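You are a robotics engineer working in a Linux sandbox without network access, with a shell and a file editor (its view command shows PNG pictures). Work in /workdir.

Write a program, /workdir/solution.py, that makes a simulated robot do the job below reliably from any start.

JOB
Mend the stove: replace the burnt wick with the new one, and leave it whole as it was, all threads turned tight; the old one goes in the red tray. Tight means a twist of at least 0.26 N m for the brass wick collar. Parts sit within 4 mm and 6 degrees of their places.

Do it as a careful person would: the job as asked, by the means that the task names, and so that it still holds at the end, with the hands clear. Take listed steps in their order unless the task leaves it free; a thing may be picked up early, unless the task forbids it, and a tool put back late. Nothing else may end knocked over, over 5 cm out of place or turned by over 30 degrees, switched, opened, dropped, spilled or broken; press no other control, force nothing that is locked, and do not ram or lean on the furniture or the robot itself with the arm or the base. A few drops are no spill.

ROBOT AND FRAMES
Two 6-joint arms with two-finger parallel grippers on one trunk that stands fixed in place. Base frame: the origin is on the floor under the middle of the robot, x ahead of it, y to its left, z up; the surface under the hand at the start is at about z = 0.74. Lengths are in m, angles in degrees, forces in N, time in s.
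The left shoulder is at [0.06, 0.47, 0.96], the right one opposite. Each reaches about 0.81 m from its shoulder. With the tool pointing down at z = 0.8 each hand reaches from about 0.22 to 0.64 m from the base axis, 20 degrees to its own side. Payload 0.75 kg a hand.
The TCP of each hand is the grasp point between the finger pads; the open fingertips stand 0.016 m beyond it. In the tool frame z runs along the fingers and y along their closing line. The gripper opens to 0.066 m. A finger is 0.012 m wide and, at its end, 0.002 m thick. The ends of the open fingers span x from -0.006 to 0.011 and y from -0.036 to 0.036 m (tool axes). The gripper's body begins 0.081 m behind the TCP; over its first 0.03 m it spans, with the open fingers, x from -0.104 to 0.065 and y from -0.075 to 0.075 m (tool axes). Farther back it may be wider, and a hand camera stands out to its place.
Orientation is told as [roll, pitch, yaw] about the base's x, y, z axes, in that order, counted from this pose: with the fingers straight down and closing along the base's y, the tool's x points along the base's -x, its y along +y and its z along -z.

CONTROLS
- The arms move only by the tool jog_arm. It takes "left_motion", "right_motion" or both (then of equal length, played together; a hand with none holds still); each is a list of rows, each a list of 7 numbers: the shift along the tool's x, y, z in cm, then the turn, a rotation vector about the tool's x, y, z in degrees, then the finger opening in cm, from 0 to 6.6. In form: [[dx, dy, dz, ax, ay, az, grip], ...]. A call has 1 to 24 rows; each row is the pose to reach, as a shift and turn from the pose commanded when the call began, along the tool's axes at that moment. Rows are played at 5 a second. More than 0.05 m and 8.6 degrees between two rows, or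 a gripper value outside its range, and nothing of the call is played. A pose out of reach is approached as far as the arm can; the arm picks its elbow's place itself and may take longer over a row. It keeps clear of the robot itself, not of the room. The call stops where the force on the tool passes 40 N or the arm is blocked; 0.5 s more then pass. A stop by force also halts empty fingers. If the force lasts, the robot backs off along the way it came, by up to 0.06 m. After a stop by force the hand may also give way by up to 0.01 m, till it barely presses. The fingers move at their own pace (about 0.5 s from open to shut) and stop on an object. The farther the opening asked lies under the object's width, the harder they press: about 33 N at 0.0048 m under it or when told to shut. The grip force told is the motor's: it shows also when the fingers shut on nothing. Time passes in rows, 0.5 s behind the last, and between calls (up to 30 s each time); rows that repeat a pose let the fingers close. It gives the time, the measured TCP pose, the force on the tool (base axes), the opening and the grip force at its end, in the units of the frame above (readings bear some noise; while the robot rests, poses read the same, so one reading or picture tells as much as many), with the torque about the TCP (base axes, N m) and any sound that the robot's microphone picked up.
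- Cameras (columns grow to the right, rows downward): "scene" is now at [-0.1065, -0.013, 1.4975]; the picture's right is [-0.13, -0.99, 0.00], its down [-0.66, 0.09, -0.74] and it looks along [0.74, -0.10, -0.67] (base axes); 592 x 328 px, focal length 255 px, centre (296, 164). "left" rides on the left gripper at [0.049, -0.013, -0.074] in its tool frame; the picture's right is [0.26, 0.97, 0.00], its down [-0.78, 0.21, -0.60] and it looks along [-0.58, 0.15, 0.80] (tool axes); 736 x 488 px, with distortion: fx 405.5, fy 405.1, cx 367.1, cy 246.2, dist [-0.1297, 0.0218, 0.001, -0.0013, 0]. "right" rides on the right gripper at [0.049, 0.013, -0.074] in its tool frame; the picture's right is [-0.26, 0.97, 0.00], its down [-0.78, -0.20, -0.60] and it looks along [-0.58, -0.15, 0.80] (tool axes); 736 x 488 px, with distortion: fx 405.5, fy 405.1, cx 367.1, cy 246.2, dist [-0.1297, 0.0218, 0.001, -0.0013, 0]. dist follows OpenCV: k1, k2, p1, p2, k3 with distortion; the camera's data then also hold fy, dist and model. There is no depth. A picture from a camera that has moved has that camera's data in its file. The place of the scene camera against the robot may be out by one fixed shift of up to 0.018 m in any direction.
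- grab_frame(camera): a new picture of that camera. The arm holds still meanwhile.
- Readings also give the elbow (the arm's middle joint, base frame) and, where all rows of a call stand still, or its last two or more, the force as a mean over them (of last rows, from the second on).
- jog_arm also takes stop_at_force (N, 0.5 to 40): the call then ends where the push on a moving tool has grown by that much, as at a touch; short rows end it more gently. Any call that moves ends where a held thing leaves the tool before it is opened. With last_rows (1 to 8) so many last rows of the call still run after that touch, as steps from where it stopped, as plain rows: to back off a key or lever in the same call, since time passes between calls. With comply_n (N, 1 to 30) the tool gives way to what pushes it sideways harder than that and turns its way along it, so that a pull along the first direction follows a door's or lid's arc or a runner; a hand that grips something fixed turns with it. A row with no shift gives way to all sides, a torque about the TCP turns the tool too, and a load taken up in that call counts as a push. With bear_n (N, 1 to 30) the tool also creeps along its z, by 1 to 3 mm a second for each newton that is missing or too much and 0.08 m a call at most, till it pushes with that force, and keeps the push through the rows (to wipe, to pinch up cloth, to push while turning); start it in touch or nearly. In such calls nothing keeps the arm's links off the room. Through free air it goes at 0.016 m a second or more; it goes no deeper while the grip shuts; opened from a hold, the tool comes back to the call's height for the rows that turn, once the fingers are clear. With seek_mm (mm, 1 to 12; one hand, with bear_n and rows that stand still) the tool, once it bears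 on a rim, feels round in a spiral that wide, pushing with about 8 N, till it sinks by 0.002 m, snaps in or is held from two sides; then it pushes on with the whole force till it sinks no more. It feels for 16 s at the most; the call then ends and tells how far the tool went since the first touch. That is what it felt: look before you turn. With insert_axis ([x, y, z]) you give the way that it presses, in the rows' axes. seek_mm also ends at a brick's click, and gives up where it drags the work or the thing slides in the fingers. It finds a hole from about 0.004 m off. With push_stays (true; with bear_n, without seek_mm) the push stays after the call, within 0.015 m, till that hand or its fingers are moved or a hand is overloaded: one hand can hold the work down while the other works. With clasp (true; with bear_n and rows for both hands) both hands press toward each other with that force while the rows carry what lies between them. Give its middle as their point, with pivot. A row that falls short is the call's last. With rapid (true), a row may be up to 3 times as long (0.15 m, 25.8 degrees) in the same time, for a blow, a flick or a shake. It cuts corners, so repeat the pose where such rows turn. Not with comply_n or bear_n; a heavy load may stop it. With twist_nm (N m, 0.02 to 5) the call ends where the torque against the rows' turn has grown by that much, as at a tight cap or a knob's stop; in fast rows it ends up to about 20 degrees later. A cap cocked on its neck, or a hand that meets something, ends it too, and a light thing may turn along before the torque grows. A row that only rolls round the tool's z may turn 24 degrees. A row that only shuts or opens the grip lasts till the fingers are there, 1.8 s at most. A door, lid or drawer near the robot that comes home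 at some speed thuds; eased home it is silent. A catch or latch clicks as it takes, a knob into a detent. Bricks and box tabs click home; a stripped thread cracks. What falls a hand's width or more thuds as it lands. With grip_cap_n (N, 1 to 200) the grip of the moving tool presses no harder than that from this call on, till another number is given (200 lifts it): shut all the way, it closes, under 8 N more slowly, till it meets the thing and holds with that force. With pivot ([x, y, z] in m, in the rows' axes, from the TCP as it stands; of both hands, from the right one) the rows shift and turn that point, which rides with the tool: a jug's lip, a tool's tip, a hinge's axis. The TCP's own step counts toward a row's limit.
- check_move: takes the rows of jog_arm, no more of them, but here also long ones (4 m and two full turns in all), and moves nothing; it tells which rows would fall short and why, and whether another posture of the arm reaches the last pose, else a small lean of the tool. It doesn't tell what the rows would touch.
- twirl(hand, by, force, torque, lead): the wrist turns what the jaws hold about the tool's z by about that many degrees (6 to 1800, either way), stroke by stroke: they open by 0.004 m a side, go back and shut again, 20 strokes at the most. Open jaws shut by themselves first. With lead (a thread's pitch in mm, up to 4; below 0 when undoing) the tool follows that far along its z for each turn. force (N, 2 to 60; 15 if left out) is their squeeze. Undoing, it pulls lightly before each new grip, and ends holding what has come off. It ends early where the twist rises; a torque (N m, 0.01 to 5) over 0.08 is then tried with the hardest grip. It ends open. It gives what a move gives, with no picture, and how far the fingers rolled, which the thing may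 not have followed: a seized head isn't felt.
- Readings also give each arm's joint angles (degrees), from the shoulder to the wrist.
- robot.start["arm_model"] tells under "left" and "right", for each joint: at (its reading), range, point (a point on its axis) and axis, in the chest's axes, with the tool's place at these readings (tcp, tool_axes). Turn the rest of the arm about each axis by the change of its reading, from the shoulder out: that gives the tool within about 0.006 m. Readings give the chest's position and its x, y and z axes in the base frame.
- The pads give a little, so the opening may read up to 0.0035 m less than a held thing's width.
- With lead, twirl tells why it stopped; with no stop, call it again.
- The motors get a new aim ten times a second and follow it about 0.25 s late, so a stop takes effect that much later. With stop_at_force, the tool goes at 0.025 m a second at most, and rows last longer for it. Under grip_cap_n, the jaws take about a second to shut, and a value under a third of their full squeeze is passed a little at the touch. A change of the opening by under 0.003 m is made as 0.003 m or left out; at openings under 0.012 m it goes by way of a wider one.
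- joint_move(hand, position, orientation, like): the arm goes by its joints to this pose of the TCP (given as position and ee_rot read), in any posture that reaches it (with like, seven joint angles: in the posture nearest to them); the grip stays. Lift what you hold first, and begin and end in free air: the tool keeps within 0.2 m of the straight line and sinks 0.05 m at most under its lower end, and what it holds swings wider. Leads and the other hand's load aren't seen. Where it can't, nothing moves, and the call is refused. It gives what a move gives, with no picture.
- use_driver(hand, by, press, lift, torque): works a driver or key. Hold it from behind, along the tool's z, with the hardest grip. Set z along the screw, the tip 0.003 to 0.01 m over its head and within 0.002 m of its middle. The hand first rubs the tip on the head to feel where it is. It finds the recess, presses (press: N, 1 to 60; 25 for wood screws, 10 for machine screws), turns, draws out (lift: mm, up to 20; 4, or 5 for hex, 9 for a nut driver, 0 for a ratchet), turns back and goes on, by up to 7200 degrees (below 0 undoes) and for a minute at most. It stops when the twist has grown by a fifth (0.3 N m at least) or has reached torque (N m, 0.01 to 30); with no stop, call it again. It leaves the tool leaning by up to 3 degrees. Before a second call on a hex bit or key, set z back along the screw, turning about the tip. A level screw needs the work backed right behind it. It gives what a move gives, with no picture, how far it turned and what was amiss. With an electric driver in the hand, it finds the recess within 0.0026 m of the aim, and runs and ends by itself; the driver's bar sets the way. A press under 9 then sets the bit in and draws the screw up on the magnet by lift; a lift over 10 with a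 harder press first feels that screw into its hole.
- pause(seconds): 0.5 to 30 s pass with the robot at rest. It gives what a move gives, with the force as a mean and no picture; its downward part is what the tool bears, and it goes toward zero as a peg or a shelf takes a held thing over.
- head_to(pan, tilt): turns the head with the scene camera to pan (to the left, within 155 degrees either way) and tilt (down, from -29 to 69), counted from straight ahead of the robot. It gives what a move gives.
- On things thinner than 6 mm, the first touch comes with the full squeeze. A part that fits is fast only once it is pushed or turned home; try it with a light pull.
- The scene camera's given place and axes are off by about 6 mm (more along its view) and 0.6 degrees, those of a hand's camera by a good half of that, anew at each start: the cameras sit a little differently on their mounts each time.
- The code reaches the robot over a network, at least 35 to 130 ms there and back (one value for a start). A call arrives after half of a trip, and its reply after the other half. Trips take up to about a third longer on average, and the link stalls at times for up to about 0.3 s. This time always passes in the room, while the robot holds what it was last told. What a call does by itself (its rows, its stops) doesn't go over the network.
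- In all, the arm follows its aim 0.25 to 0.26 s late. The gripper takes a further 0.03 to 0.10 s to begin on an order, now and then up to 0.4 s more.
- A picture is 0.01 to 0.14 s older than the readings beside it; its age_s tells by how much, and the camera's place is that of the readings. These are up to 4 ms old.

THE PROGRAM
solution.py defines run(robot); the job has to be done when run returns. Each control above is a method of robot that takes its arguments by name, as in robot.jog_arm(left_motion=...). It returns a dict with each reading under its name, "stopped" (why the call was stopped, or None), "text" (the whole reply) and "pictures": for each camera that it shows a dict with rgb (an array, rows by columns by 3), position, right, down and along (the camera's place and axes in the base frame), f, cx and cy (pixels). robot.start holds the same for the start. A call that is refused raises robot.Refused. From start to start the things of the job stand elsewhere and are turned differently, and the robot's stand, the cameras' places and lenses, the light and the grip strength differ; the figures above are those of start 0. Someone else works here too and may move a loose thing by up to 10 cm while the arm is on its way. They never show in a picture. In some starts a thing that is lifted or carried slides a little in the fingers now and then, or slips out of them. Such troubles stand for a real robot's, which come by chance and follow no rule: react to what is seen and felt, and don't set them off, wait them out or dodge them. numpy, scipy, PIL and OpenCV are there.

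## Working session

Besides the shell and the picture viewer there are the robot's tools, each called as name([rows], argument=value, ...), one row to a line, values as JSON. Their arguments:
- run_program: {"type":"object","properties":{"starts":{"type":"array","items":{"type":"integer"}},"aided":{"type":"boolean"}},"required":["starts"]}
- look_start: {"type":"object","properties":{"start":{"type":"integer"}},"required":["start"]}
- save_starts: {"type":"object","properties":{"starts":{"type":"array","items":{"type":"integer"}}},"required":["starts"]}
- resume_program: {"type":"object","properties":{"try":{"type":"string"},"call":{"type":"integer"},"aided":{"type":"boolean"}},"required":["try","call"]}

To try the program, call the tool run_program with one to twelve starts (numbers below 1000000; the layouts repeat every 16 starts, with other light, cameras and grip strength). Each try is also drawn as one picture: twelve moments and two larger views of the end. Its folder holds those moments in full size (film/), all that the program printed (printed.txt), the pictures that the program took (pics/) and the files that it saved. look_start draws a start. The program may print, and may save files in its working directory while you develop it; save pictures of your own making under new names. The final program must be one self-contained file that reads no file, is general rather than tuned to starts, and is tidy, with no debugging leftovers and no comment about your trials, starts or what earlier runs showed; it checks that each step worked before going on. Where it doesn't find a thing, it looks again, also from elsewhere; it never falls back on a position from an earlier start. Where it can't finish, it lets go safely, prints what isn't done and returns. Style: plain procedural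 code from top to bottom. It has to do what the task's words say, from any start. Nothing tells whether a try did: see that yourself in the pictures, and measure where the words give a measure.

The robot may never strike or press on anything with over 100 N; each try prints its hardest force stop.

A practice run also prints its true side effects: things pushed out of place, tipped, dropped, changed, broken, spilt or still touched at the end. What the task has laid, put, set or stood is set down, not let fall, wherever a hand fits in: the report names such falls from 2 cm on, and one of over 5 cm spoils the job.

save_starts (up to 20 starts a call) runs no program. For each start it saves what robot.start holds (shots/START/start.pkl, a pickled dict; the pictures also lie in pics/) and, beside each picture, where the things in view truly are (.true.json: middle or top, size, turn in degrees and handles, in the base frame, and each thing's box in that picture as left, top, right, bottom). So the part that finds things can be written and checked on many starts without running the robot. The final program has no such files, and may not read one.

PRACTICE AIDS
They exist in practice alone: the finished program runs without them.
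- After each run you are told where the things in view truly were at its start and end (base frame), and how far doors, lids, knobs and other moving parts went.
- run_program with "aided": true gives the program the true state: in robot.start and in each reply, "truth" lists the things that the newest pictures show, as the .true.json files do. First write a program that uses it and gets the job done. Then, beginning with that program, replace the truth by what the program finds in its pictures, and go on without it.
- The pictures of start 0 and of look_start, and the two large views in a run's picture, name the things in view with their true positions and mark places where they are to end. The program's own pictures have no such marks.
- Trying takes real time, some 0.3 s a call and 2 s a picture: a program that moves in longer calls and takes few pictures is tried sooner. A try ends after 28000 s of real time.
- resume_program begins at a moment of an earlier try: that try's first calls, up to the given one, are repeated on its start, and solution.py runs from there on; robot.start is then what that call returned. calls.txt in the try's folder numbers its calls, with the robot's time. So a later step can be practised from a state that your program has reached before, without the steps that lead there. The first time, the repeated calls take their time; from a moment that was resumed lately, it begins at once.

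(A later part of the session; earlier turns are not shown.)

run_program(starts=[0,1,2,3,7,8,9], aided=true)

```text
start 0: the program ran to its end; ended at 308 s after 133 calls; force stops 0; side effects: none; picture: runs/021_start0/film.png
truly, at the start (base frame, m): new wick middle [0.382, 0.047, 0.763], turned -6.0 degrees; flame spreader middle [0.55, 0.15, 0.86], turned -90.0 degrees; burner cone middle [0.55, 0.15, 0.844], turned -90.0 degrees; stove chimney middle [0.55, 0.15, 0.85], turned -90.0 degrees; stove top plate middle [0.55, 0.15, 0.902], turned -90.0 degrees; iron pan rest middle [0.55, 0.15, 0.913], turned -90.0 degrees; stove scrap top [0.544, -0.225, 0.744], turned -123.0 degrees; red tray middle [0.544, -0.225, 0.755], turned -123.0 degrees; paraffin stove tank middle [0.538, 0.151, 0.799], turned -90.0 degrees
truly, at the end (base frame, m): new wick middle [0.382, 0.047, 0.763], turned -6.0 degrees; flame spreader middle [0.55, 0.15, 0.86], turned -90.0 degrees; burner cone middle [0.55, 0.15, 0.844], turned -90.0 degrees; stove chimney middle [0.55, 0.15, 0.85], turned -90.0 degrees; stove top plate middle [0.55, 0.15, 0.902], turned -90.0 degrees; iron pan rest middle [0.331, -0.056, 0.754], turned 11.0 degrees; stove scrap top [0.544, -0.225, 0.744], turned -123.0 degrees; red tray middle [0.544, -0.225, 0.755], turned -123.0 degrees
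Trying again: the pan rest is not where it should be.
Not done: taking the stove apart, putting the burnt wick in the red tray, fitting the new wick, screwing the collar tight, putting the stove together.

start 1: the program ran to its end; ended at 357 s after 162 calls; force stops 0; side effects: none; picture: runs/021_start1/film.png
truly, at the start (base frame, m): new wick middle [0.537, 0.062, 0.763], turned 105.0 degrees; flame spreader middle [0.55, 0.25, 0.86], turned -90.0 degrees; burner cone middle [0.55, 0.25, 0.844], turned -90.0 degrees; stove chimney middle [0.55, 0.25, 0.85], turned -90.0 degrees; stove top plate middle [0.55, 0.25, 0.902], turned -90.0 degrees; iron pan rest middle [0.55, 0.25, 0.913], turned -90.0 degrees; stove scrap top [0.359, -0.046, 0.744], turned -51.0 degrees; red tray middle [0.359, -0.046, 0.755], turned -51.0 degrees; paraffin stove tank middle [0.539, 0.251, 0.799], turned -90.0 degrees
truly, at the end (base frame, m): new wick middle [0.537, 0.062, 0.763], turned 105.0 degrees; flame spreader middle [0.55, 0.25, 0.86], turned -90.0 degrees; burner cone middle [0.55, 0.25, 0.844], turned -90.0 degrees; stove chimney middle [0.549, 0.251, 0.85], turned -90.0 degrees; stove top plate middle [0.585, 0.79, 0.75], turned -21.0 degrees; iron pan rest middle [0.589, 0.529, 0.754], turned -40.0 degrees; stove scrap top [0.359, -0.046, 0.744], turned -51.0 degrees; paraffin stove tank middle [0.539, 0.251, 0.799], turned -90.0 degrees
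Not done: taking the stove apart, putting the burnt wick in the red tray, fitting the new wick, screwing the collar tight, putting the stove together.

start 2: the program ran to its end; ended at 704 s after 359 calls; force stops 1, the hardest at 40 N; side effects: none; picture: runs/021_start2/film.png
truly, at the start (base frame, m): new wick middle [0.328, 0.069, 0.763], turned 120.0 degrees; stove chimney middle [0.55, 0.25, 0.85], turned -90.0 degrees; stove top plate middle [0.55, 0.25, 0.902], turned -90.0 degrees; iron pan rest middle [0.55, 0.25, 0.913], turned -90.0 degrees; stove scrap top [0.533, 0.032, 0.744], turned 96.0 degrees; red tray middle [0.533, 0.032, 0.755], turned 96.0 degrees; paraffin stove tank middle [0.538, 0.251, 0.799], turned -90.0 degrees
truly, at the end (base frame, m): new wick middle [0.328, 0.069, 0.763], turned 120.0 degrees; flame spreader middle [0.55, 0.25, 0.86], turned -90.0 degrees; burner cone middle [0.55, 0.25, 0.844], turned -90.0 degrees; stove chimney middle [0.321, 0.697, 0.794], turned -16.0 degrees; stove top plate middle [0.587, 0.789, 0.75], turned -30.0 degrees; iron pan rest middle [0.59, 0.53, 0.754], turned -39.0 degrees; stove scrap top [0.533, 0.032, 0.744], turned 96.0 degrees; paraffin stove tank middle [0.539, 0.251, 0.799], turned -90.0 degrees
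Trying again: the top plate does not come up.
Trying again: the chimney is not where it should be.
Trying again: the chimney does not show in the other hand.
Trying again: the chimney does not show in the other hand.
Stopped: the chimney could not be brought to its place.
Not done: taking the stove apart, putting the burnt wick in the red tray, fitting the new wick, screwing the collar tight, putting the stove together.

start 3: the program ran to its end; ended at 715 s after 380 calls; force stops 0; side effects: none; picture: runs/021_start3/film.png
truly, at the start (base frame, m): new wick middle [0.313, 0.023, 0.763], turned 125.0 degrees; flame spreader middle [0.55, 0.2, 0.86], turned -90.0 degrees; burner cone middle [0.55, 0.2, 0.844], turned -90.0 degrees; stove chimney middle [0.55, 0.2, 0.85], turned -90.0 degrees; stove top plate middle [0.55, 0.2, 0.902], turned -90.0 degrees; iron pan rest middle [0.55, 0.2, 0.913], turned -90.0 degrees; stove scrap top [0.536, -0.007, 0.744], turned -55.0 degrees; paraffin stove tank middle [0.538, 0.201, 0.799], turned -90.0 degrees; red tray middle [0.536, -0.007, 0.755], turned -55.0 degrees
truly, at the end (base frame, m): new wick middle [0.313, 0.023, 0.763], turned 125.0 degrees; flame spreader middle [0.55, 0.2, 0.86], turned -90.0 degrees; burner cone middle [0.522, 0.359, 0.781], turned -68.0 degrees; stove chimney middle [0.396, 0.598, 0.794], turned -25.0 degrees; stove top plate middle [0.592, 0.72, 0.75], turned -32.0 degrees; iron pan rest middle [0.586, 0.48, 0.754], turned -44.0 degrees; brass wick collar middle [0.55, 0.2, 0.829], turned -90.0 degrees; stove scrap top [0.536, -0.007, 0.744], turned -55.0 degrees; paraffin stove tank middle [0.538, 0.201, 0.799], turned -90.0 degrees
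Trying again: the burner cone does not show in the other hand.
Trying again: the burner cone does not show in the other hand.
Trying again: the burner cone does not show in the other hand.
Stopped: the burner cone could not be brought to its place.
While putting a part aside: the burner cone is not where it should be.
Not done: taking the stove apart, putting the burnt wick in the red tray, fitting the new wick, screwing the collar tight, putting the stove together.

start 7: the program ran to its end; ended at 437 s after 201 calls; force stops 0; side effects: none; picture: runs/021_start7/film.png
truly, at the start (base frame, m): new wick middle [0.387, 0.021, 0.763], turned 65.0 degrees; burner cone middle [0.55, 0.25, 0.844], turned -90.0 degrees; stove chimney middle [0.55, 0.25, 0.85], turned -90.0 degrees; stove top plate middle [0.55, 0.25, 0.902], turned -90.0 degrees; iron pan rest middle [0.55, 0.25, 0.913], turned -90.0 degrees; stove scrap top [0.575, -0.007, 0.744], turned 57.0 degrees; paraffin stove tank middle [0.538, 0.251, 0.799], turned -90.0 degrees; red tray middle [0.575, -0.007, 0.755], turned 57.0 degrees
truly, at the end (base frame, m): new wick middle [0.387, 0.021, 0.763], turned 65.0 degrees; flame spreader middle [0.293, -0.022, 0.76], turned 61.0 degrees; burner cone middle [0.464, 0.431, 0.781], turned -71.0 degrees; stove chimney middle [0.393, 0.649, 0.794], turned -27.0 degrees; stove top plate middle [0.592, 0.789, 0.75], turned -30.0 degrees; iron pan rest middle [0.591, 0.531, 0.754], turned -39.0 degrees; brass wick collar middle [0.55, 0.25, 0.829], turned -90.0 degrees; burnt wick middle [0.55, 0.25, 0.838], turned -90.0 degrees; stove scrap top [0.575, -0.007, 0.744], turned 57.0 degrees; paraffin stove tank middle [0.538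, 0.251, 0.799], turned -90.0 degrees
Not done: taking the stove apart, putting the burnt wick in the red tray, fitting the new wick, screwing the collar tight, putting the stove together.

start 8: the program ran to its end; ended at 250 s after 106 calls; force stops 0; side effects: none; picture: runs/021_start8/film.png
truly, at the start (base frame, m): new wick middle [0.348, 0.071, 0.763], turned -36.0 degrees; flame spreader middle [0.55, 0.3, 0.86], turned -90.0 degrees; burner cone middle [0.55, 0.3, 0.844], turned -90.0 degrees; stove chimney middle [0.55, 0.3, 0.85], turned -90.0 degrees; stove top plate middle [0.55, 0.3, 0.902], turned -90.0 degrees; iron pan rest middle [0.55, 0.3, 0.913], turned -90.0 degrees; stove scrap top [0.552, 0.035, 0.744], turned -113.0 degrees; red tray middle [0.552, 0.035, 0.755], turned -113.0 degrees; paraffin stove tank middle [0.539, 0.301, 0.799], turned -90.0 degrees
truly, at the end (base frame, m): new wick middle [0.343, 0.003, 0.763], turned -126.0 degrees; stove chimney middle [0.55, 0.3, 0.85], turned -90.0 degrees; stove top plate middle [0.55, 0.3, 0.902], turned -90.0 degrees; iron pan rest middle [0.55, 0.3, 0.913], turned -90.0 degrees; stove scrap top [0.552, 0.035, 0.744], turned -113.0 degrees; paraffin stove tank middle [0.539, 0.301, 0.799], turned -90.0 degrees
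Not done: taking the stove apart, putting the burnt wick in the red tray, fitting the new wick, screwing the collar tight, putting the stove together.

start 9: the program ran to its end; ended at 578 s after 269 calls; force stops 0; side effects: none; picture: runs/021_start9/film.png
truly, at the start (base frame, m): new wick middle [0.398, 0.026, 0.763], turned 147.0 degrees; flame spreader middle [0.55, 0.2, 0.86], turned -90.0 degrees; burner cone middle [0.55, 0.2, 0.844], turned -90.0 degrees; stove chimney middle [0.55, 0.2, 0.85], turned -90.0 degrees; stove top plate middle [0.55, 0.2, 0.902], turned -90.0 degrees; iron pan rest middle [0.55, 0.2, 0.913], turned -90.0 degrees; stove scrap top [0.581, 0.015, 0.744], turned 88.0 degrees; paraffin stove tank middle [0.539, 0.201, 0.799], turned -90.0 degrees; red tray middle [0.581, 0.015, 0.755], turned 88.0 degrees
truly, at the end (base frame, m): new wick middle [0.398, 0.026, 0.763], turned 147.0 degrees; flame spreader middle [0.392, 0.288, 0.76], turned -92.0 degrees; burner cone middle [0.461, 0.379, 0.781], turned -72.0 degrees; stove chimney middle [0.402, 0.602, 0.794], turned -27.0 degrees; stove top plate middle [0.619, 0.68, 0.75], turned -38.0 degrees; iron pan rest middle [0.599, 0.47, 0.754], turned -46.0 degrees; brass wick collar middle [0.299, -0.016, 0.765], turned -127.0 degrees; burnt wick middle [0.549, 0.2, 0.838], turned -90.0 degrees; stove scrap top [0.581, 0.015, 0.744], turned 88.0 degrees; paraffin stove tank middle [0.538, 0.201, 0.799], turned -90.0 degrees
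Not done: taking the stove apart, putting the burnt wick in the red tray, fitting the new wick, screwing the collar tight, putting the stove together.
```

```bash
cd /workdir && ls && wc -l src/*.py && cat src/10_head.py src/20_vis.py
```

```text
dev
old
pics
runs
shots
solution.py
src
start0
   35 src/10_head.py
  323 src/20_vis.py
  151 src/30_things.py
   44 src/40_kin.py
  296 src/50_move.py
  417 src/60_see.py
  175 src/65_plan.py
  252 src/70_carry.py
  199 src/80_job.py
 1892 total
"""Replaces the wick of a paraffin stove.

The stove and its parts are found by laying the edges of solid models on the camera pictures. The arm
is calibrated on the stove, and every grasp and every fit is aimed by a fresh look of the hand camera.
"""
from itertools import chain, islice, product

import cv2
import numpy as np
from numpy.linalg import inv, norm
from scipy.ndimage import maximum_filter
from scipy.optimize import least_squares
from scipy.spatial import ConvexHull
from scipy.spatial.distance import cdist
from scipy.spatial.transform import Rotation


class Record:
    """A bundle of named values."""

    def __init__(self, **values):
        vars(self).update(values)


class Trouble(Exception):
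    """A step that did not work and may be tried again."""


class GiveUp(Exception):
    """Something that keeps the job from being finished."""


world = Record()


# ---------------------------------------------------------------- poses

def pose(position=(0, 0, 0), turn=(0, 0, 0)):
    """4x4 pose from a position and a rotation (matrix, or rotation vector in degrees)."""
    out = np.eye(4)
    turn = np.asarray(turn, float)
    out[:3, :3] = turn if turn.ndim == 2 else Rotation.from_rotvec(turn, degrees=True).as_matrix()
    out[:3, 3] = position
    return out


def apply(frame, points):
    return np.asarray(points, float) @ frame[:3, :3].T + frame[:3, 3]


def turn_of(frame):
    return Rotation.from_matrix(frame[:3, :3]).as_rotvec(degrees=True)


def unit(vectors):
    return vectors / (norm(vectors, axis=-1, keepdims=True) + 1e-12)


def raised(frame, height):
    return pose((0, 0, height)) @ frame


def backed(frame, distance):
    return frame @ pose((0, 0, -distance))


def spun(frame, degrees):
    return frame @ pose(turn=(0, 0, degrees))


def tilt_of(frame):
    return np.degrees(np.arccos(np.clip(frame[2, 2], -1, 1)))


def bearing(vector):
    return np.degrees(np.arctan2(vector[1], vector[0]))


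def toward(degrees):
    return np.array([np.cos(np.radians(degrees)), np.sin(np.radians(degrees)), 0])


def turn_about(axis, start, end):
    """Degrees about axis from a direction at right angles to it toward another."""
    return np.degrees(np.arctan2(np.cross(start, end) @ axis, start @ end))


def square(count):
    """The points of a square grid, from -count to count."""
    line = np.arange(-count, count + 1.0)
    return np.stack([*np.meshgrid(line, line), np.zeros((len(line),) * 2)], -1)


def gap_between(frame, goal):
    """Shift (m) and turn (degrees) that take frame to goal, in the base's axes."""
    return goal[:3, 3] - frame[:3, 3], turn_of(goal @ inv(frame))


# ---------------------------------------------------------------- solids

COLOURS = dict(table=(135, 135, 135), green=(78, 145, 112), cream=(200, 190, 160), black=(26, 26, 28),
               brass=(165, 120, 40), steel=(125, 125, 128), iron=(95, 88, 85), white=(250, 245, 235),
               red=(150, 25, 20), brown=(85, 50, 30), pit=(20, 18, 15), unknown=(np.nan,) * 3)


def turned(*profile, at=np.eye(4)):
    """Solid of revolution from (radius mm, height mm, colour of the face up to the next point)."""
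    points = np.array([p[:2] for p in profile], float) / 1000
    step, level = np.diff(points, axis=0), (points[:, 1].min() + points[:, 1].max()) / 2
    return dict(at=at, points=points, normals=unit(np.c_[step[:, 1], -step[:, 0]]),
                middle=(0, 0, level), size=norm(points - (0, level), axis=1).max(),
                colours=np.array([COLOURS[p[2]] for p in profile[:-1]], float))


def hull(corners, colour, at=np.eye(4)):
    """Convex solid from its corners in mm."""
    shape = ConvexHull(np.array(corners, float) / 1000)
    edges = sorted(tuple(np.intersect1d(shape.simplices[a], shape.simplices[b]))
                   for a in range(len(shape.simplices)) for b in shape.neighbors[a]
                   if a < b and shape.equations[a, :3] @ shape.equations[b, :3] < 0.99)
    middle = shape.points.mean(0)
    return dict(at=at, planes=np.unique(shape.equations.round(7), axis=0), edges=shape.points[np.array(edges)],
                middle=middle, size=norm(shape.points - middle, axis=1).max(), colour=np.array(COLOURS[colour], float))


def box(xs, ys, zs, colour, at=np.eye(4)):
    return hull([(x, y, z) for x in xs for y in ys for z in zs], colour, at)


def panel(radius, outline, colour):
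    """A patch on the -x side of an upright cylinder, from the (degrees, height) of one half's corners."""
    return hull([r * toward(180 + side * angle) + (0, 0, z)
                 for angle, z in outline for side in (1, -1) for r in (radius, radius - 3)], colour)


def moved(frame, solids):
    return [dict(solid, at=frame @ solid['at']) for solid in solids]


def hit_turned(solid, eye, rays):
    """Depth, normal and colour where rays meet a solid of revolution, in its own frame."""
    (r0, z0), (r1, z1) = solid['points'][:-1].T, solid['points'][1:].T
    dx, dy, dz = rays.T[:, :, None]
    flat = np.abs(z1 - z0) < 1e-6
    slope = (r1 - r0) / np.where(flat, 1, z1 - z0)
    reach = r0 + slope * (eye[2] - z0)
    a = dx * dx + dy * dy - (slope * dz) ** 2
    b = eye[0] * dx + eye[1] * dy - reach * slope * dz
    c = eye[0] ** 2 + eye[1] ** 2 - reach ** 2
    with np.errstate(invalid='ignore', divide='ignore'):
        root = np.sqrt(b * b - a * c)
        depths = np.full(a.shape, np.inf)
        for t in ((-b - root) / a, (-b + root) / a):
            z = eye[2] + t * dz
            depths = np.where(~flat & (t > 0) & (t < depths) & ((z - z0) * (z - z1) <= 0), t, depths)
        t = (z0 - eye[2]) / dz
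        r = np.hypot(eye[0] + t * dx, eye[1] + t * dy)
        depths = np.where(flat & (t > 0) & ((r - r0) * (r - r1) <= 0), t, depths)
    face, depth = depths.argmin(1), depths.min(1)
    outward = unit((eye + np.minimum(depth, 9)[:, None] * rays)[:, :2])
    normals = solid['normals'][face]
    return depth, np.c_[outward * normals[:, :1], normals[:, 1]], solid['colours'][face]


def hit_hull(solid, eye, rays):
    """Depth, normal and colour where rays meet a convex solid, in its own frame."""
    planes = solid['planes']
    rate = rays @ planes[:, :3].T
    t = -(planes[:, :3] @ eye + planes[:, 3]) / np.where(np.abs(rate) < 1e-9, 1e-9, rate)
    entries = np.where(rate < 0, t, -np.inf)
    enter, leave = entries.max(1), np.where(rate >= 0, t, np.inf).min(1)
    depth = np.where((enter < leave) & (leave > 0), np.maximum(enter, 0), np.inf)
    return depth, planes[entries.argmax(1), :3], np.tile(solid['colour'], (len(rays), 1))


def cast(solids, rays, up):
    """Depth and shaded colour seen along rays; solids, rays and up are in the camera's frame."""
    depth = np.full(len(rays), np.inf)
    colour = np.tile(np.array(COLOURS['table'], float), (len(rays), 1))
    directions = unit(rays)
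    for solid in solids:
        axes, middle = solid['at'][:3, :3], apply(solid['at'], solid['middle'])
        near = np.flatnonzero(middle @ middle - (directions @ middle) ** 2 < solid['size'] ** 2)
        if len(near):
            hit = hit_turned if 'points' in solid else hit_hull
            d, normals, c = hit(solid, -solid['at'][:3, 3] @ axes, rays[near] @ axes)
            nearer = d < depth[near]
            depth[near[nearer]] = d[nearer]
            colour[near[nearer]] = (c * (0.65 + 0.35 * (normals @ (up @ axes)))[:, None])[nearer]
    return depth, colour


def edge_points(solid, spacing):
    """Points and tangents on a solid's creases and outline, about `spacing` radians of view apart."""
    frame = solid['at']
    eye = -frame[:3, 3] @ frame[:3, :3]
    points, tangents, lines = [], [], list(solid.get('edges', []))
    if 'points' in solid:
        for r, z in dict.fromkeys(map(tuple, solid['points'])):
            if r > 0:
                count = int(np.clip(2 * np.pi * r / (spacing * norm(eye - (0, 0, z))), 16, 200))
                angle = np.arange(count) * 2 * np.pi / count
                points.append(np.c_[r * np.cos(angle), r * np.sin(angle), np.full(count, z)])
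                tangents.append(np.c_[-np.sin(angle), np.cos(angle), np.zeros(count)])
        for (r0, z0), (r1, z1), (nr, nz) in zip(solid['points'], solid['points'][1:], solid['normals']):
            cosine = (nr * r0 + nz * (z0 - eye[2])) / (nr * norm(eye[:2]) + 1e-12)
            if abs(cosine) < 1:
                for angle in np.arctan2(eye[1], eye[0]) + np.array([-1, 1]) * np.arccos(cosine):
                    lines.append(np.array([[r * np.cos(angle), r * np.sin(angle), z] for r, z in ((r0, z0), (r1, z1))]))
    for a, b in lines:
        across = norm(np.cross(unit(a - eye), unit(b - eye)))
        count = int(round(across / spacing))
        if count:
            points.append(a + (b - a) * ((np.arange(count) + 0.5) / count)[:, None])
            tangents.append(np.tile(unit(b - a), (count, 1)))
    if not points:
        return np.zeros((0, 3)), np.zeros((0, 3))
    return apply(frame, np.vstack(points)), np.vstack(tangents) @ frame[:3, :3].T


# ---------------------------------------------------------------- pictures

OPPONENT = np.array([[1 / 3, 1 / 3, 1 / 3], [-1.2, 1.2, 0], [0.6, 0.6, -1.2]])


def prepare(picture):
    """Adds the lens data and colour gradients that edge fitting needs."""
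    rgb = np.asarray(picture['rgb'], np.float32)
    view = dict(rgb=rgb, focal=np.array([picture['f'], picture.get('fy', picture['f'])]),
                centre=np.array([picture['cx'], picture['cy']]), dist=np.array(picture.get('dist', np.zeros(5)), float))
    light = cv2.GaussianBlur(rgb.mean(2), (0, 0), 8)[..., None] + 0.25 * np.percentile(rgb, 75)
    for name, blur in (('fine', 0.9), ('coarse', 2.2)):
        smooth = cv2.GaussianBlur(rgb, (0, 0), blur) @ OPPONENT.T.astype(np.float32)
        view[name] = [g * (2.5 * blur + 1) / light for g in np.gradient(smooth, axis=(1, 0))]
    return view


def project(view, points):
    xy = points[..., :2] / np.maximum(points[..., 2:], 1e-3)
    x, y = xy[..., 0], xy[..., 1]
    k1, k2, p1, p2, k3 = view['dist']
    rr = np.minimum(x * x + y * y, 2.5)
    radial = 1 + rr * (k1 + rr * (k2 + rr * k3))
    bent = np.stack([x * radial + 2 * p1 * x * y + p2 * (rr + 2 * x * x),
                     y * radial + 2 * p2 * x * y + p1 * (rr + 2 * y * y)], -1)
    return bent * view['focal'] + view['centre']


def in_picture(view, pixels, margin=3):
    height, width = view['rgb'].shape[:2]
    return ((pixels > margin) & (pixels < np.array([width, height]) - 1 - margin)).all(-1)


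def visible_edges(view, solids, others, up, gap=7):
    """The edge points of solids that should show: 3D point, normal in the picture, expected colour step."""
    found = [edge_points(solid, gap / view['focal'][0]) for solid in solids]
    points, tangents = (np.vstack(part) for part in zip(*found))
    pixels = project(view, points)
    keep = in_picture(view, pixels) & (points[:, 2] > 0.02)
    points, tangents, pixels = points[keep], tangents[keep], pixels[keep]
    normals = unit(project(view, points + 1e-4 * tangents) - pixels) @ [[0, 1], [-1, 0]]
    rays = points / points[:, 2:]
    aside = np.c_[normals * np.minimum(1.2 / view['focal'], 0.0012 / points[:, 2:]), np.zeros(len(points))]
    keep = cast(solids + others, rays, up)[0] > points[:, 2] - 0.0015
    points, normals, rays, aside = points[keep], normals[keep], rays[keep], aside[keep]
    colour = cast(solids + others, np.vstack([rays + aside, rays - aside]), up)[1].reshape(2, -1, 3)
    step = (colour[0] - colour[1]) @ OPPONENT.T / (colour.mean((0, 2)) + 35)[:, None]
    keep = norm(step, axis=1) > 0.2
    return points[keep], normals[keep], unit(step[keep])


def response(view, scale, pixels, normals, steps):
    """How strongly the picture shows the expected colour step across each edge point (rows) at its pixels."""
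    x, y = np.ascontiguousarray(np.moveaxis(pixels, -1, 0), np.float32)
    gx, gy = ((cv2.remap(g, x, y, cv2.INTER_LINEAR) * steps[:, None]).sum(-1) for g in view[scale])
    across = gx * normals[:, :1] + gy * normals[:, 1:]
    along = gy * normals[:, :1] - gx * normals[:, 1:]
    return across - 0.7 * np.abs(along)


def freedoms(frame, shifts, turns):
    """One-sigma displacements (m, degrees) along and about a frame's axes, as twists."""
    axes, origin = frame[:3, :3].T, frame[:3, 3]
    twists = [np.r_[s * axis, 0, 0, 0] for s, axis in zip(np.broadcast_to(shifts, 3), axes) if s]
    twists += [np.radians(s) * np.r_[np.cross(origin, axis), axis]
               for s, axis in zip(np.broadcast_to(turns, 3), axes) if s]
    return np.array(twists).reshape(-1, 6)


def displacement(free, amounts, pivot):
    """The rigid motion that these amounts of the freedoms make, exact at the pivot."""
    twist = amounts @ free
    turn = Rotation.from_rotvec(twist[3:]).as_matrix()
    return pose(pivot + twist[:3] + np.cross(twist[3:], pivot) - turn @ pivot, turn)


def image_motion(view, points, free):
    """Pixels that each point moves per unit of each freedom."""
    shifted = points + 1e-3 * (free[:, None, :3] + np.cross(free[:, None, 3:], points))
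    return np.moveaxis(project(view, shifted) - project(view, points), 0, -1) * 1e3


def refine(view, solids, others, up, free, pivot, amounts, reaches):
    """Pulls the model's edges onto the picture's; gives the amounts, the share that matched and its count."""
    share, count, spread = 0.0, 0, np.eye(len(free))
    for reach in reaches:
        motion = displacement(free, amounts, pivot)
        points, normals, steps = visible_edges(view, moved(motion, solids), others, up)
        if len(points) < 8:
            return amounts, 0.0, 0, spread
        offsets = np.linspace(-reach, reach, 2 * int(max(2 * reach, 6)) + 1)
        pixels = project(view, points)
        profile = response(view, 'coarse' if reach > 7 else 'fine',
                           pixels[:, None] + offsets[:, None] * normals[:, None], normals, steps)
        peaks = np.where((profile[:, 1:-1] >= profile[:, :-2]) & (profile[:, 1:-1] > profile[:, 2:]), profile[:, 1:-1], 0)
        best = (np.sqrt(np.maximum(peaks, 0)) * np.exp(-0.5 * (offsets[1:-1] / reach) ** 2)).argmax(1)
        rows = np.arange(len(points))
        before, at, after = (profile[rows, best + k] for k in range(3))
        between = np.clip(0.5 * (before - after) / np.minimum(before - 2 * at + after, -1e-6), -1, 1)
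        miss = offsets[best + 1] + between * (offsets[1] - offsets[0])
        strength = np.clip((peaks[rows, best] - 0.03) / 0.15, 0, 1)
        slopes = np.einsum('nak,na->nk', image_motion(view, points, free), normals)
        change, width = np.zeros(len(free)), max(0.6, reach / 4)
        for _ in range(6):
            weights = strength / (1 + ((miss - slopes @ change) / width) ** 2) ** 2 / (2 * width) ** 2
            spread = inv(slopes.T @ (weights[:, None] * slopes) + np.eye(len(free)))
            change = spread @ (slopes.T @ (weights * miss) - amounts)
        amounts = amounts + change
        matched = strength * np.exp(-0.5 * ((miss - slopes @ change) / 1.0) ** 2)
        share, count = matched.mean(), matched.sum()
    return amounts, share, count, spread


def fit(view, solids, others, up, free, pivot, tries=3):
    """The displacement within the freedoms that lays the solids on the picture (all in the camera's frame)."""
    points, normals, steps = visible_edges(view, solids, others, up)
    if len(points) < 8:
        return dict(motion=np.eye(4), share=0.0, count=0, amounts=np.zeros(len(free)))
    pick = np.linspace(0, len(points) - 1, min(len(points), 250)).astype(int)
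    points, normals, steps = points[pick], normals[pick], steps[pick]
    slopes = image_motion(view, points, free)
    drift = slopes.mean(0)
    scatter = drift @ drift.T + np.eye(2)
    span = np.clip(3 * np.sqrt(np.diag(scatter)), 3, 110)
    grid = np.stack(np.meshgrid(*(np.arange(-(s // 3), s // 3 + 1) * 3 for s in span)), -1)
    shifts = grid.reshape(-1, 2)
    guesses = shifts @ inv(scatter) @ drift
    pixels = project(view, points)[:, None] + np.einsum('nak,gk->nga', slopes, guesses)
    scores = np.tanh(response(view, 'coarse', pixels, normals, steps) / 0.2).mean(0)
    scores = (scores - 0.004 * (guesses ** 2).sum(1)).reshape(grid.shape[:2])
    tops = np.flatnonzero(scores == maximum_filter(scores, 3))
    results = [refine(view, solids, others, up, free, pivot, guesses[k], (10, 7, 4))
               for k in tops[np.argsort(-scores.ravel()[tops])][:tries]]
    amounts = max(results, key=lambda r: r[1] - 0.002 * r[0] @ r[0])[0]
    amounts, share, count, spread = refine(view, solids, others, up, free, pivot, amounts, (5, 3, 2.5, 2))
    return dict(motion=displacement(free, amounts, pivot), share=share, count=count, amounts=amounts, spread=spread)
```

```bash
cd /workdir && cat src/30_things.py src/40_kin.py
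```

```text
# ---------------------------------------------------------------- the things of the job

# Shapes are in mm, with z up from the tank's foot as the stove stands whole.
TANK = [turned((80, 9, 'green'), (86, 12, 'cream'), (86, 16, 'green'), (85, 17, 'green'), (85, 45, 'green'),
               (81.3, 52, 'green'), (74, 55, 'green'), (63.7, 55, 'green'), (63.7, 63, 'green'), (0, 63)),
        turned((0, 105.3, 'brass'), (10.8, 105.3, 'brass'), (10.8, 109.3, 'brass'), (0, 109.3),
               at=pose((0, 0, 0.0384), (0, -90, 0))),
        turned((0, -7.5, 'brass'), (11.8, -7.5, 'brass'), (11.8, 0, 'brass'), (0, 0),
               at=pose(turn=(0, 0, -55.2)) @ pose((-0.0983, 0, 0.0467), (0, -60, 0)))]
TUBE = [turned((25.4, 63, 'brass'), (25.4, 73.3, 'brass'), (24, 75, 'brass'), (15.3, 75, 'brass'),
               (15.3, 115.3, 'brass'), (12.7, 118, 'brass'), (10, 118, 'brass'), (8.4, 116.5, 'pit'),
               (8.4, 90, 'pit'), (0, 90))]
OLD_WICK = [turned((23.6, 75, 'steel'), (23.6, 80.3, 'steel'), (19.8, 80.3, 'brown'), (19.8, 111.3, 'black'),
                   (19.8, 121, 'black'), (16.3, 121, 'black'), (16.3, 75, 'steel'), (23.6, 75))]
NEW_WICK = [turned((23.6, 75, 'iron'), (23.6, 80.3, 'steel'), (19.9, 80.3, 'white'), (19.9, 121, 'white'),
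                   (16.3, 121, 'iron'), (16.3, 75, 'steel'), (23.6, 75))]
COLLAR = [turned((29, 64, 'brass'), (29, 85, 'brass'), (24.2, 85.8, 'brass'), (24.2, 115, 'brass'),
                 (20.9, 115, 'brown'), (20.9, 82, 'brown'), (26, 82, 'brown'), (26, 64, 'brass'), (29, 64))]
SPREADER = [turned((0, 100.3, 'iron'), (7.4, 100.3, 'iron'), (7.4, 118, 'iron'), (13.4, 118, 'black'),
                   (13.4, 131, 'iron'), (22.5, 131, 'iron'), (22.5, 138, 'iron'), (12, 139.4, 'iron'), (0, 140))]
CONE = [turned((40, 63, 'steel'), (29, 120, 'steel'), (29.1, 145.3, 'steel'), (17.8, 145.3, 'pit'),
               (17.8, 143, 'pit'), (27, 143, 'pit'), (27, 120, 'pit'), (38, 63, 'steel'), (40, 63))]
CHIMNEY = [turned((69.1, 56, 'green'), (69.1, 61.2, 'cream'), (69.1, 141.6, 'green'), (69.1, 146.2, 'cream'),
                  (69.1, 152, 'cream'), (37, 152, 'black'), (37, 163, 'black'), (33.5, 163, 'unknown'),
                  (33.5, 150, 'unknown'), (0, 150))] + [
    box((-6.8, 6.8), (side * 66, side * 101.1), (107, 126.7), 'black') for side in (1, -1)] + [
    panel(70.0, [(21, 96), (21, 120), (15, 88), (15, 128), (5, 88), (5, 128)], 'brass'),
    panel(70.5, [(17.3, 98), (17.3, 118), (13, 92), (13, 124), (4.5, 92), (4.5, 124)], 'black')]
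PLATE = [turned((38.4, 152, 'green'), (82, 152, 'green'), (82, 172, 'green'), (76.1, 172, 'unknown'),
                (76.1, 159.4, 'unknown'), (72, 159.4, 'green'), (38.4, 159.4, 'green'), (38.4, 152))]
REST = [turned((75.6, 159, 'black'), (75.6, 165.4, 'black'), (65, 165.4, 'black'), (65, 159))] + [
    box((19.3, 74.2), (-3.8, 3.8), (165.4, 186.4), 'black', pose(turn=(0, 0, 45 + 90 * k))) for k in range(4)]
TRAY = [hull([(sx * (half - cut), sy * (half - 6 + cut), z) for half, z in ((51, 0), (55, 30)) for cut in (0, 6)
              for sx in (1, -1) for sy in (1, -1)], 'red')]


def new_thing(name, solids, foot, top, radius, period=0, floor=0):
    """A thing with its frame in the middle of its foot; it looks the same after `period` degrees (0: round)."""
    solids = moved(pose((0, 0, -foot / 1000)), solids)
    edges = [edge_points(solid, 0.004)[0] - (0, 0, 2) for solid in moved(pose((0, 0, 2)), solids)]
    return Record(name=name, solids=solids, points=np.vstack([np.zeros((1, 3))] + edges), seat=foot / 1000,
                  height=(top - foot) / 1000, radius=radius / 1000, period=period, floor=floor / 1000,
                  frame=np.eye(4), known=False, fallen=False, on=None, guide=None)


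def new_hold(height, width, opening, out=0, wall=False, cant=0, leans=(10, 20, 30, 38, 45, 52)):
    """A way to take a part: at `height` mm and `out` mm from its axis, where it is `width` mm thick.

    The fingers open to `opening` cm. On a `wall` they close along the radius, tipped inward by `cant` degrees.
    The hand may lean about their closing line by one of `leans`.
    """
    return Record(height=height / 1000, width=width / 1000, opening=opening, out=out / 1000, wall=wall, cant=cant,
                  leans=(0, 20, -20, 35, -35, 50, -50) if wall else leans)


def new_part(thing, guide, entry, top, foot, squeeze=200):
    """Adds its holds from the top and from the foot, and the guide that centres it from `entry` mm above its seat."""
    vars(thing).update(guide=guide, entry=entry / 1000, top=top, foot=foot, squeeze=squeeze)
    return thing


def describe_things():
    w, steep = world, (0, 10, 20, 30, 38, 45, 52)
    w.tank = new_thing('tank', TANK, 0, 63, 110, period=360)
    w.tube = new_thing('wick tube', TUBE, 63, 118, 26)
    w.tray = new_thing('red tray', TRAY, 0, 30, 74, period=90, floor=4)
    w.old_wick, w.new_wick = (
        new_part(new_thing(name, solids, 75, 121, 24), w.tank, 43, new_hold(113, 38.6, 5.8),
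                 new_hold(78, 46.3, 6.4, leans=steep + (70, 90)), squeeze=20)
        for name, solids in (('burnt wick', OLD_WICK), ('new wick', NEW_WICK)))
    w.collar = new_part(new_thing('wick collar', COLLAR, 64, 115, 29), w.tank, 39,
                        new_hold(106, 46.3, 6.4, leans=steep), new_hold(70, 56, 6.6, leans=steep + (70, 90)))
    w.spreader = new_part(new_thing('flame spreader', SPREADER, 100.3, 140, 23), w.tank, 18,
                          new_hold(139, 43.7, 6.2), new_hold(101, 14, 4.0, leans=steep))
    w.cone = new_part(new_thing('burner cone', CONE, 63, 145.3, 40), w.tank, 20,
                      new_hold(140, 56.6, 6.6, leans=(15, 25, 35, 45, 52)),
                      new_hold(62, 2.5, 2.6, out=39, wall=True, cant=11), squeeze=20)
    w.chimney = new_part(new_thing('chimney', CHIMNEY, 56, 163, 102, period=360), w.tank, 7,
                         new_hold(169, 3.6, 3.0, out=35, wall=True), new_hold(64, 2.5, 3.0, out=68, wall=True))
    w.plate = new_part(new_thing('top plate', PLATE, 152, 172, 82), w.chimney, 11,
                       new_hold(177, 4.8, 3.0, out=79, wall=True), new_hold(152.5, 42, 6.2, out=60.2, wall=True))
    w.rest = new_part(new_thing('pan rest', REST, 159, 187, 75, period=90), w.plate, 13,
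                      new_hold(184, 7.7, 3.0, out=32, leans=steep[:4]), new_hold(167, 7.7, 3.0, out=32, leans=steep[:4]))
    w.covers = [w.spreader, w.cone, w.chimney, w.plate, w.rest]
    w.things = [w.tank, w.tube, w.tray, w.old_wick, w.new_wick, w.collar] + w.covers
    for part in [w.tube, w.old_wick, w.collar] + w.covers:
        part.on, part.frame, part.known = part.guide or w.tank, pose((0, 0, part.seat)), True


def root(thing):
    """The thing at the bottom of the pile that a thing belongs to."""
    return thing if thing.on is None else root(thing.on)


def pile(thing):
    """A thing and all that rests on it."""
    return [thing] + [rider for other in world.things if other.on is thing for rider in pile(other)]


def pile_solids(thing):
    return [solid for other in pile(thing) for solid in moved(inv(thing.frame) @ other.frame, other.solids)]


def shift_pile(thing, frame):
    """Notes a new pose for a thing, taking along what rests on it."""
    motion = frame @ inv(thing.frame)
    for other in pile(thing):
        other.frame = motion @ other.frame


def middle_of(thing):
    return apply(thing.frame, (0, 0, thing.height / 2))


def top_of(thing):
    """The height of the pile on an upright thing."""
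    return max(other.frame[2, 3] + other.height for other in pile(thing))


def extent(thing, frame):
    """The upright cylinder round a thing in this pose: x, y, radius and bottom."""
    x, y, z = apply(frame, (0, 0, thing.height / 2))
    along, across = abs(frame[2, 2]), norm(frame[:2, 2])
    return x, y, np.hypot(thing.radius, across * thing.height / 2), z - along * thing.height / 2 - across * thing.radius


def holder(thing):
    return next((arm for arm in world.arms.values() if arm.held is thing), None)


def obstacles(without=None):
    """Points on the edges of the things that are in no hand; a lost thing is spread over where it may be."""
    clouds = []
    for thing in world.things:
        if thing is not without and not holder(thing):
            points = apply(thing.frame, thing.points)
            clouds.append(points if root(thing).known else (points[::7, None, None] + 0.045 * square(2)).reshape(-1, 3))
    return np.vstack(clouds)


def overlap(part, frame, around, margin=0.006):
    """How far a part at frame must rise to be above the table and the points that lie within margin of it."""
    x, y, radius, bottom = extent(part, frame)
    return around[norm(around[:, :2] - (x, y), axis=1) < radius + margin, 2].max(initial=world.table) - bottom


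def lose(thing, fallen):
    """Notes that a thing is not where it was thought to be."""
    thing.known, thing.fallen, thing.on = False, fallen, None


# ---------------------------------------------------------------- arm model

STRAIGHT_ELBOW = 13.0
ARM_LENGTH = 0.606      # from the shoulder to the wrist


def arm_links(start, hand):
    """The six joints' axes and the tool's pose at one set of joint angles, in the base frame."""
    model = start['arm_model'][hand]
    chest = pose(start['chest position'], Rotation.from_matrix(np.transpose(start['chest axes'])).as_matrix())
    real = [k for k, axis in enumerate(model['axis']) if norm(axis) > 0.5]
    tcp = pose(model['tcp'], Rotation.from_matrix(np.transpose(model['tool_axes'])).as_matrix())
    return dict(real=real, at=np.array(model['at'])[real], range=np.array(model['range'])[real],
                points=apply(chest, np.array(model['point'])[real]),
                axes=unit(np.array(model['axis'])[real]) @ chest[:3, :3].T, tool=chest @ tcp)


def forward(links, angles):
    """The tool's pose at these joint angles, with each joint's point and axis there."""
    turns = Rotation.from_rotvec(links['axes'] * (angles - links['at'])[:, None], degrees=True).as_matrix()
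    frame, points, axes = np.eye(4), [], []
    for point, axis, turn in zip(links['points'], links['axes'], turns):
        points.append(apply(frame, point))
        axes.append(frame[:3, :3] @ axis)
        frame = frame @ pose(point - turn @ point, turn)
    return frame @ links['tool'], np.array(points), np.array(axes)


def inverse(links, goal, angles):
    """Joint angles near the given ones that put the tool at goal; None if there are none."""
    angles = np.array(angles, float)
    for _ in range(30):
        frame, points, axes = forward(links, angles)
        shift, turn = gap_between(frame, goal)
        if norm(shift) < 2e-5 and norm(turn) < 0.01:
            return angles
        slopes = np.c_[np.cross(axes, frame[:3, 3] - points), 0.2 * axes].T
        step = np.degrees(np.linalg.solve(slopes.T @ slopes + 1e-6 * np.eye(6),
                                          slopes.T @ np.r_[shift, 0.2 * np.radians(turn)]))
        angles += step * min(1, 15 / np.abs(step).max())
        angles[2] = max(angles[2], STRAIGHT_ELBOW)
    return None
```

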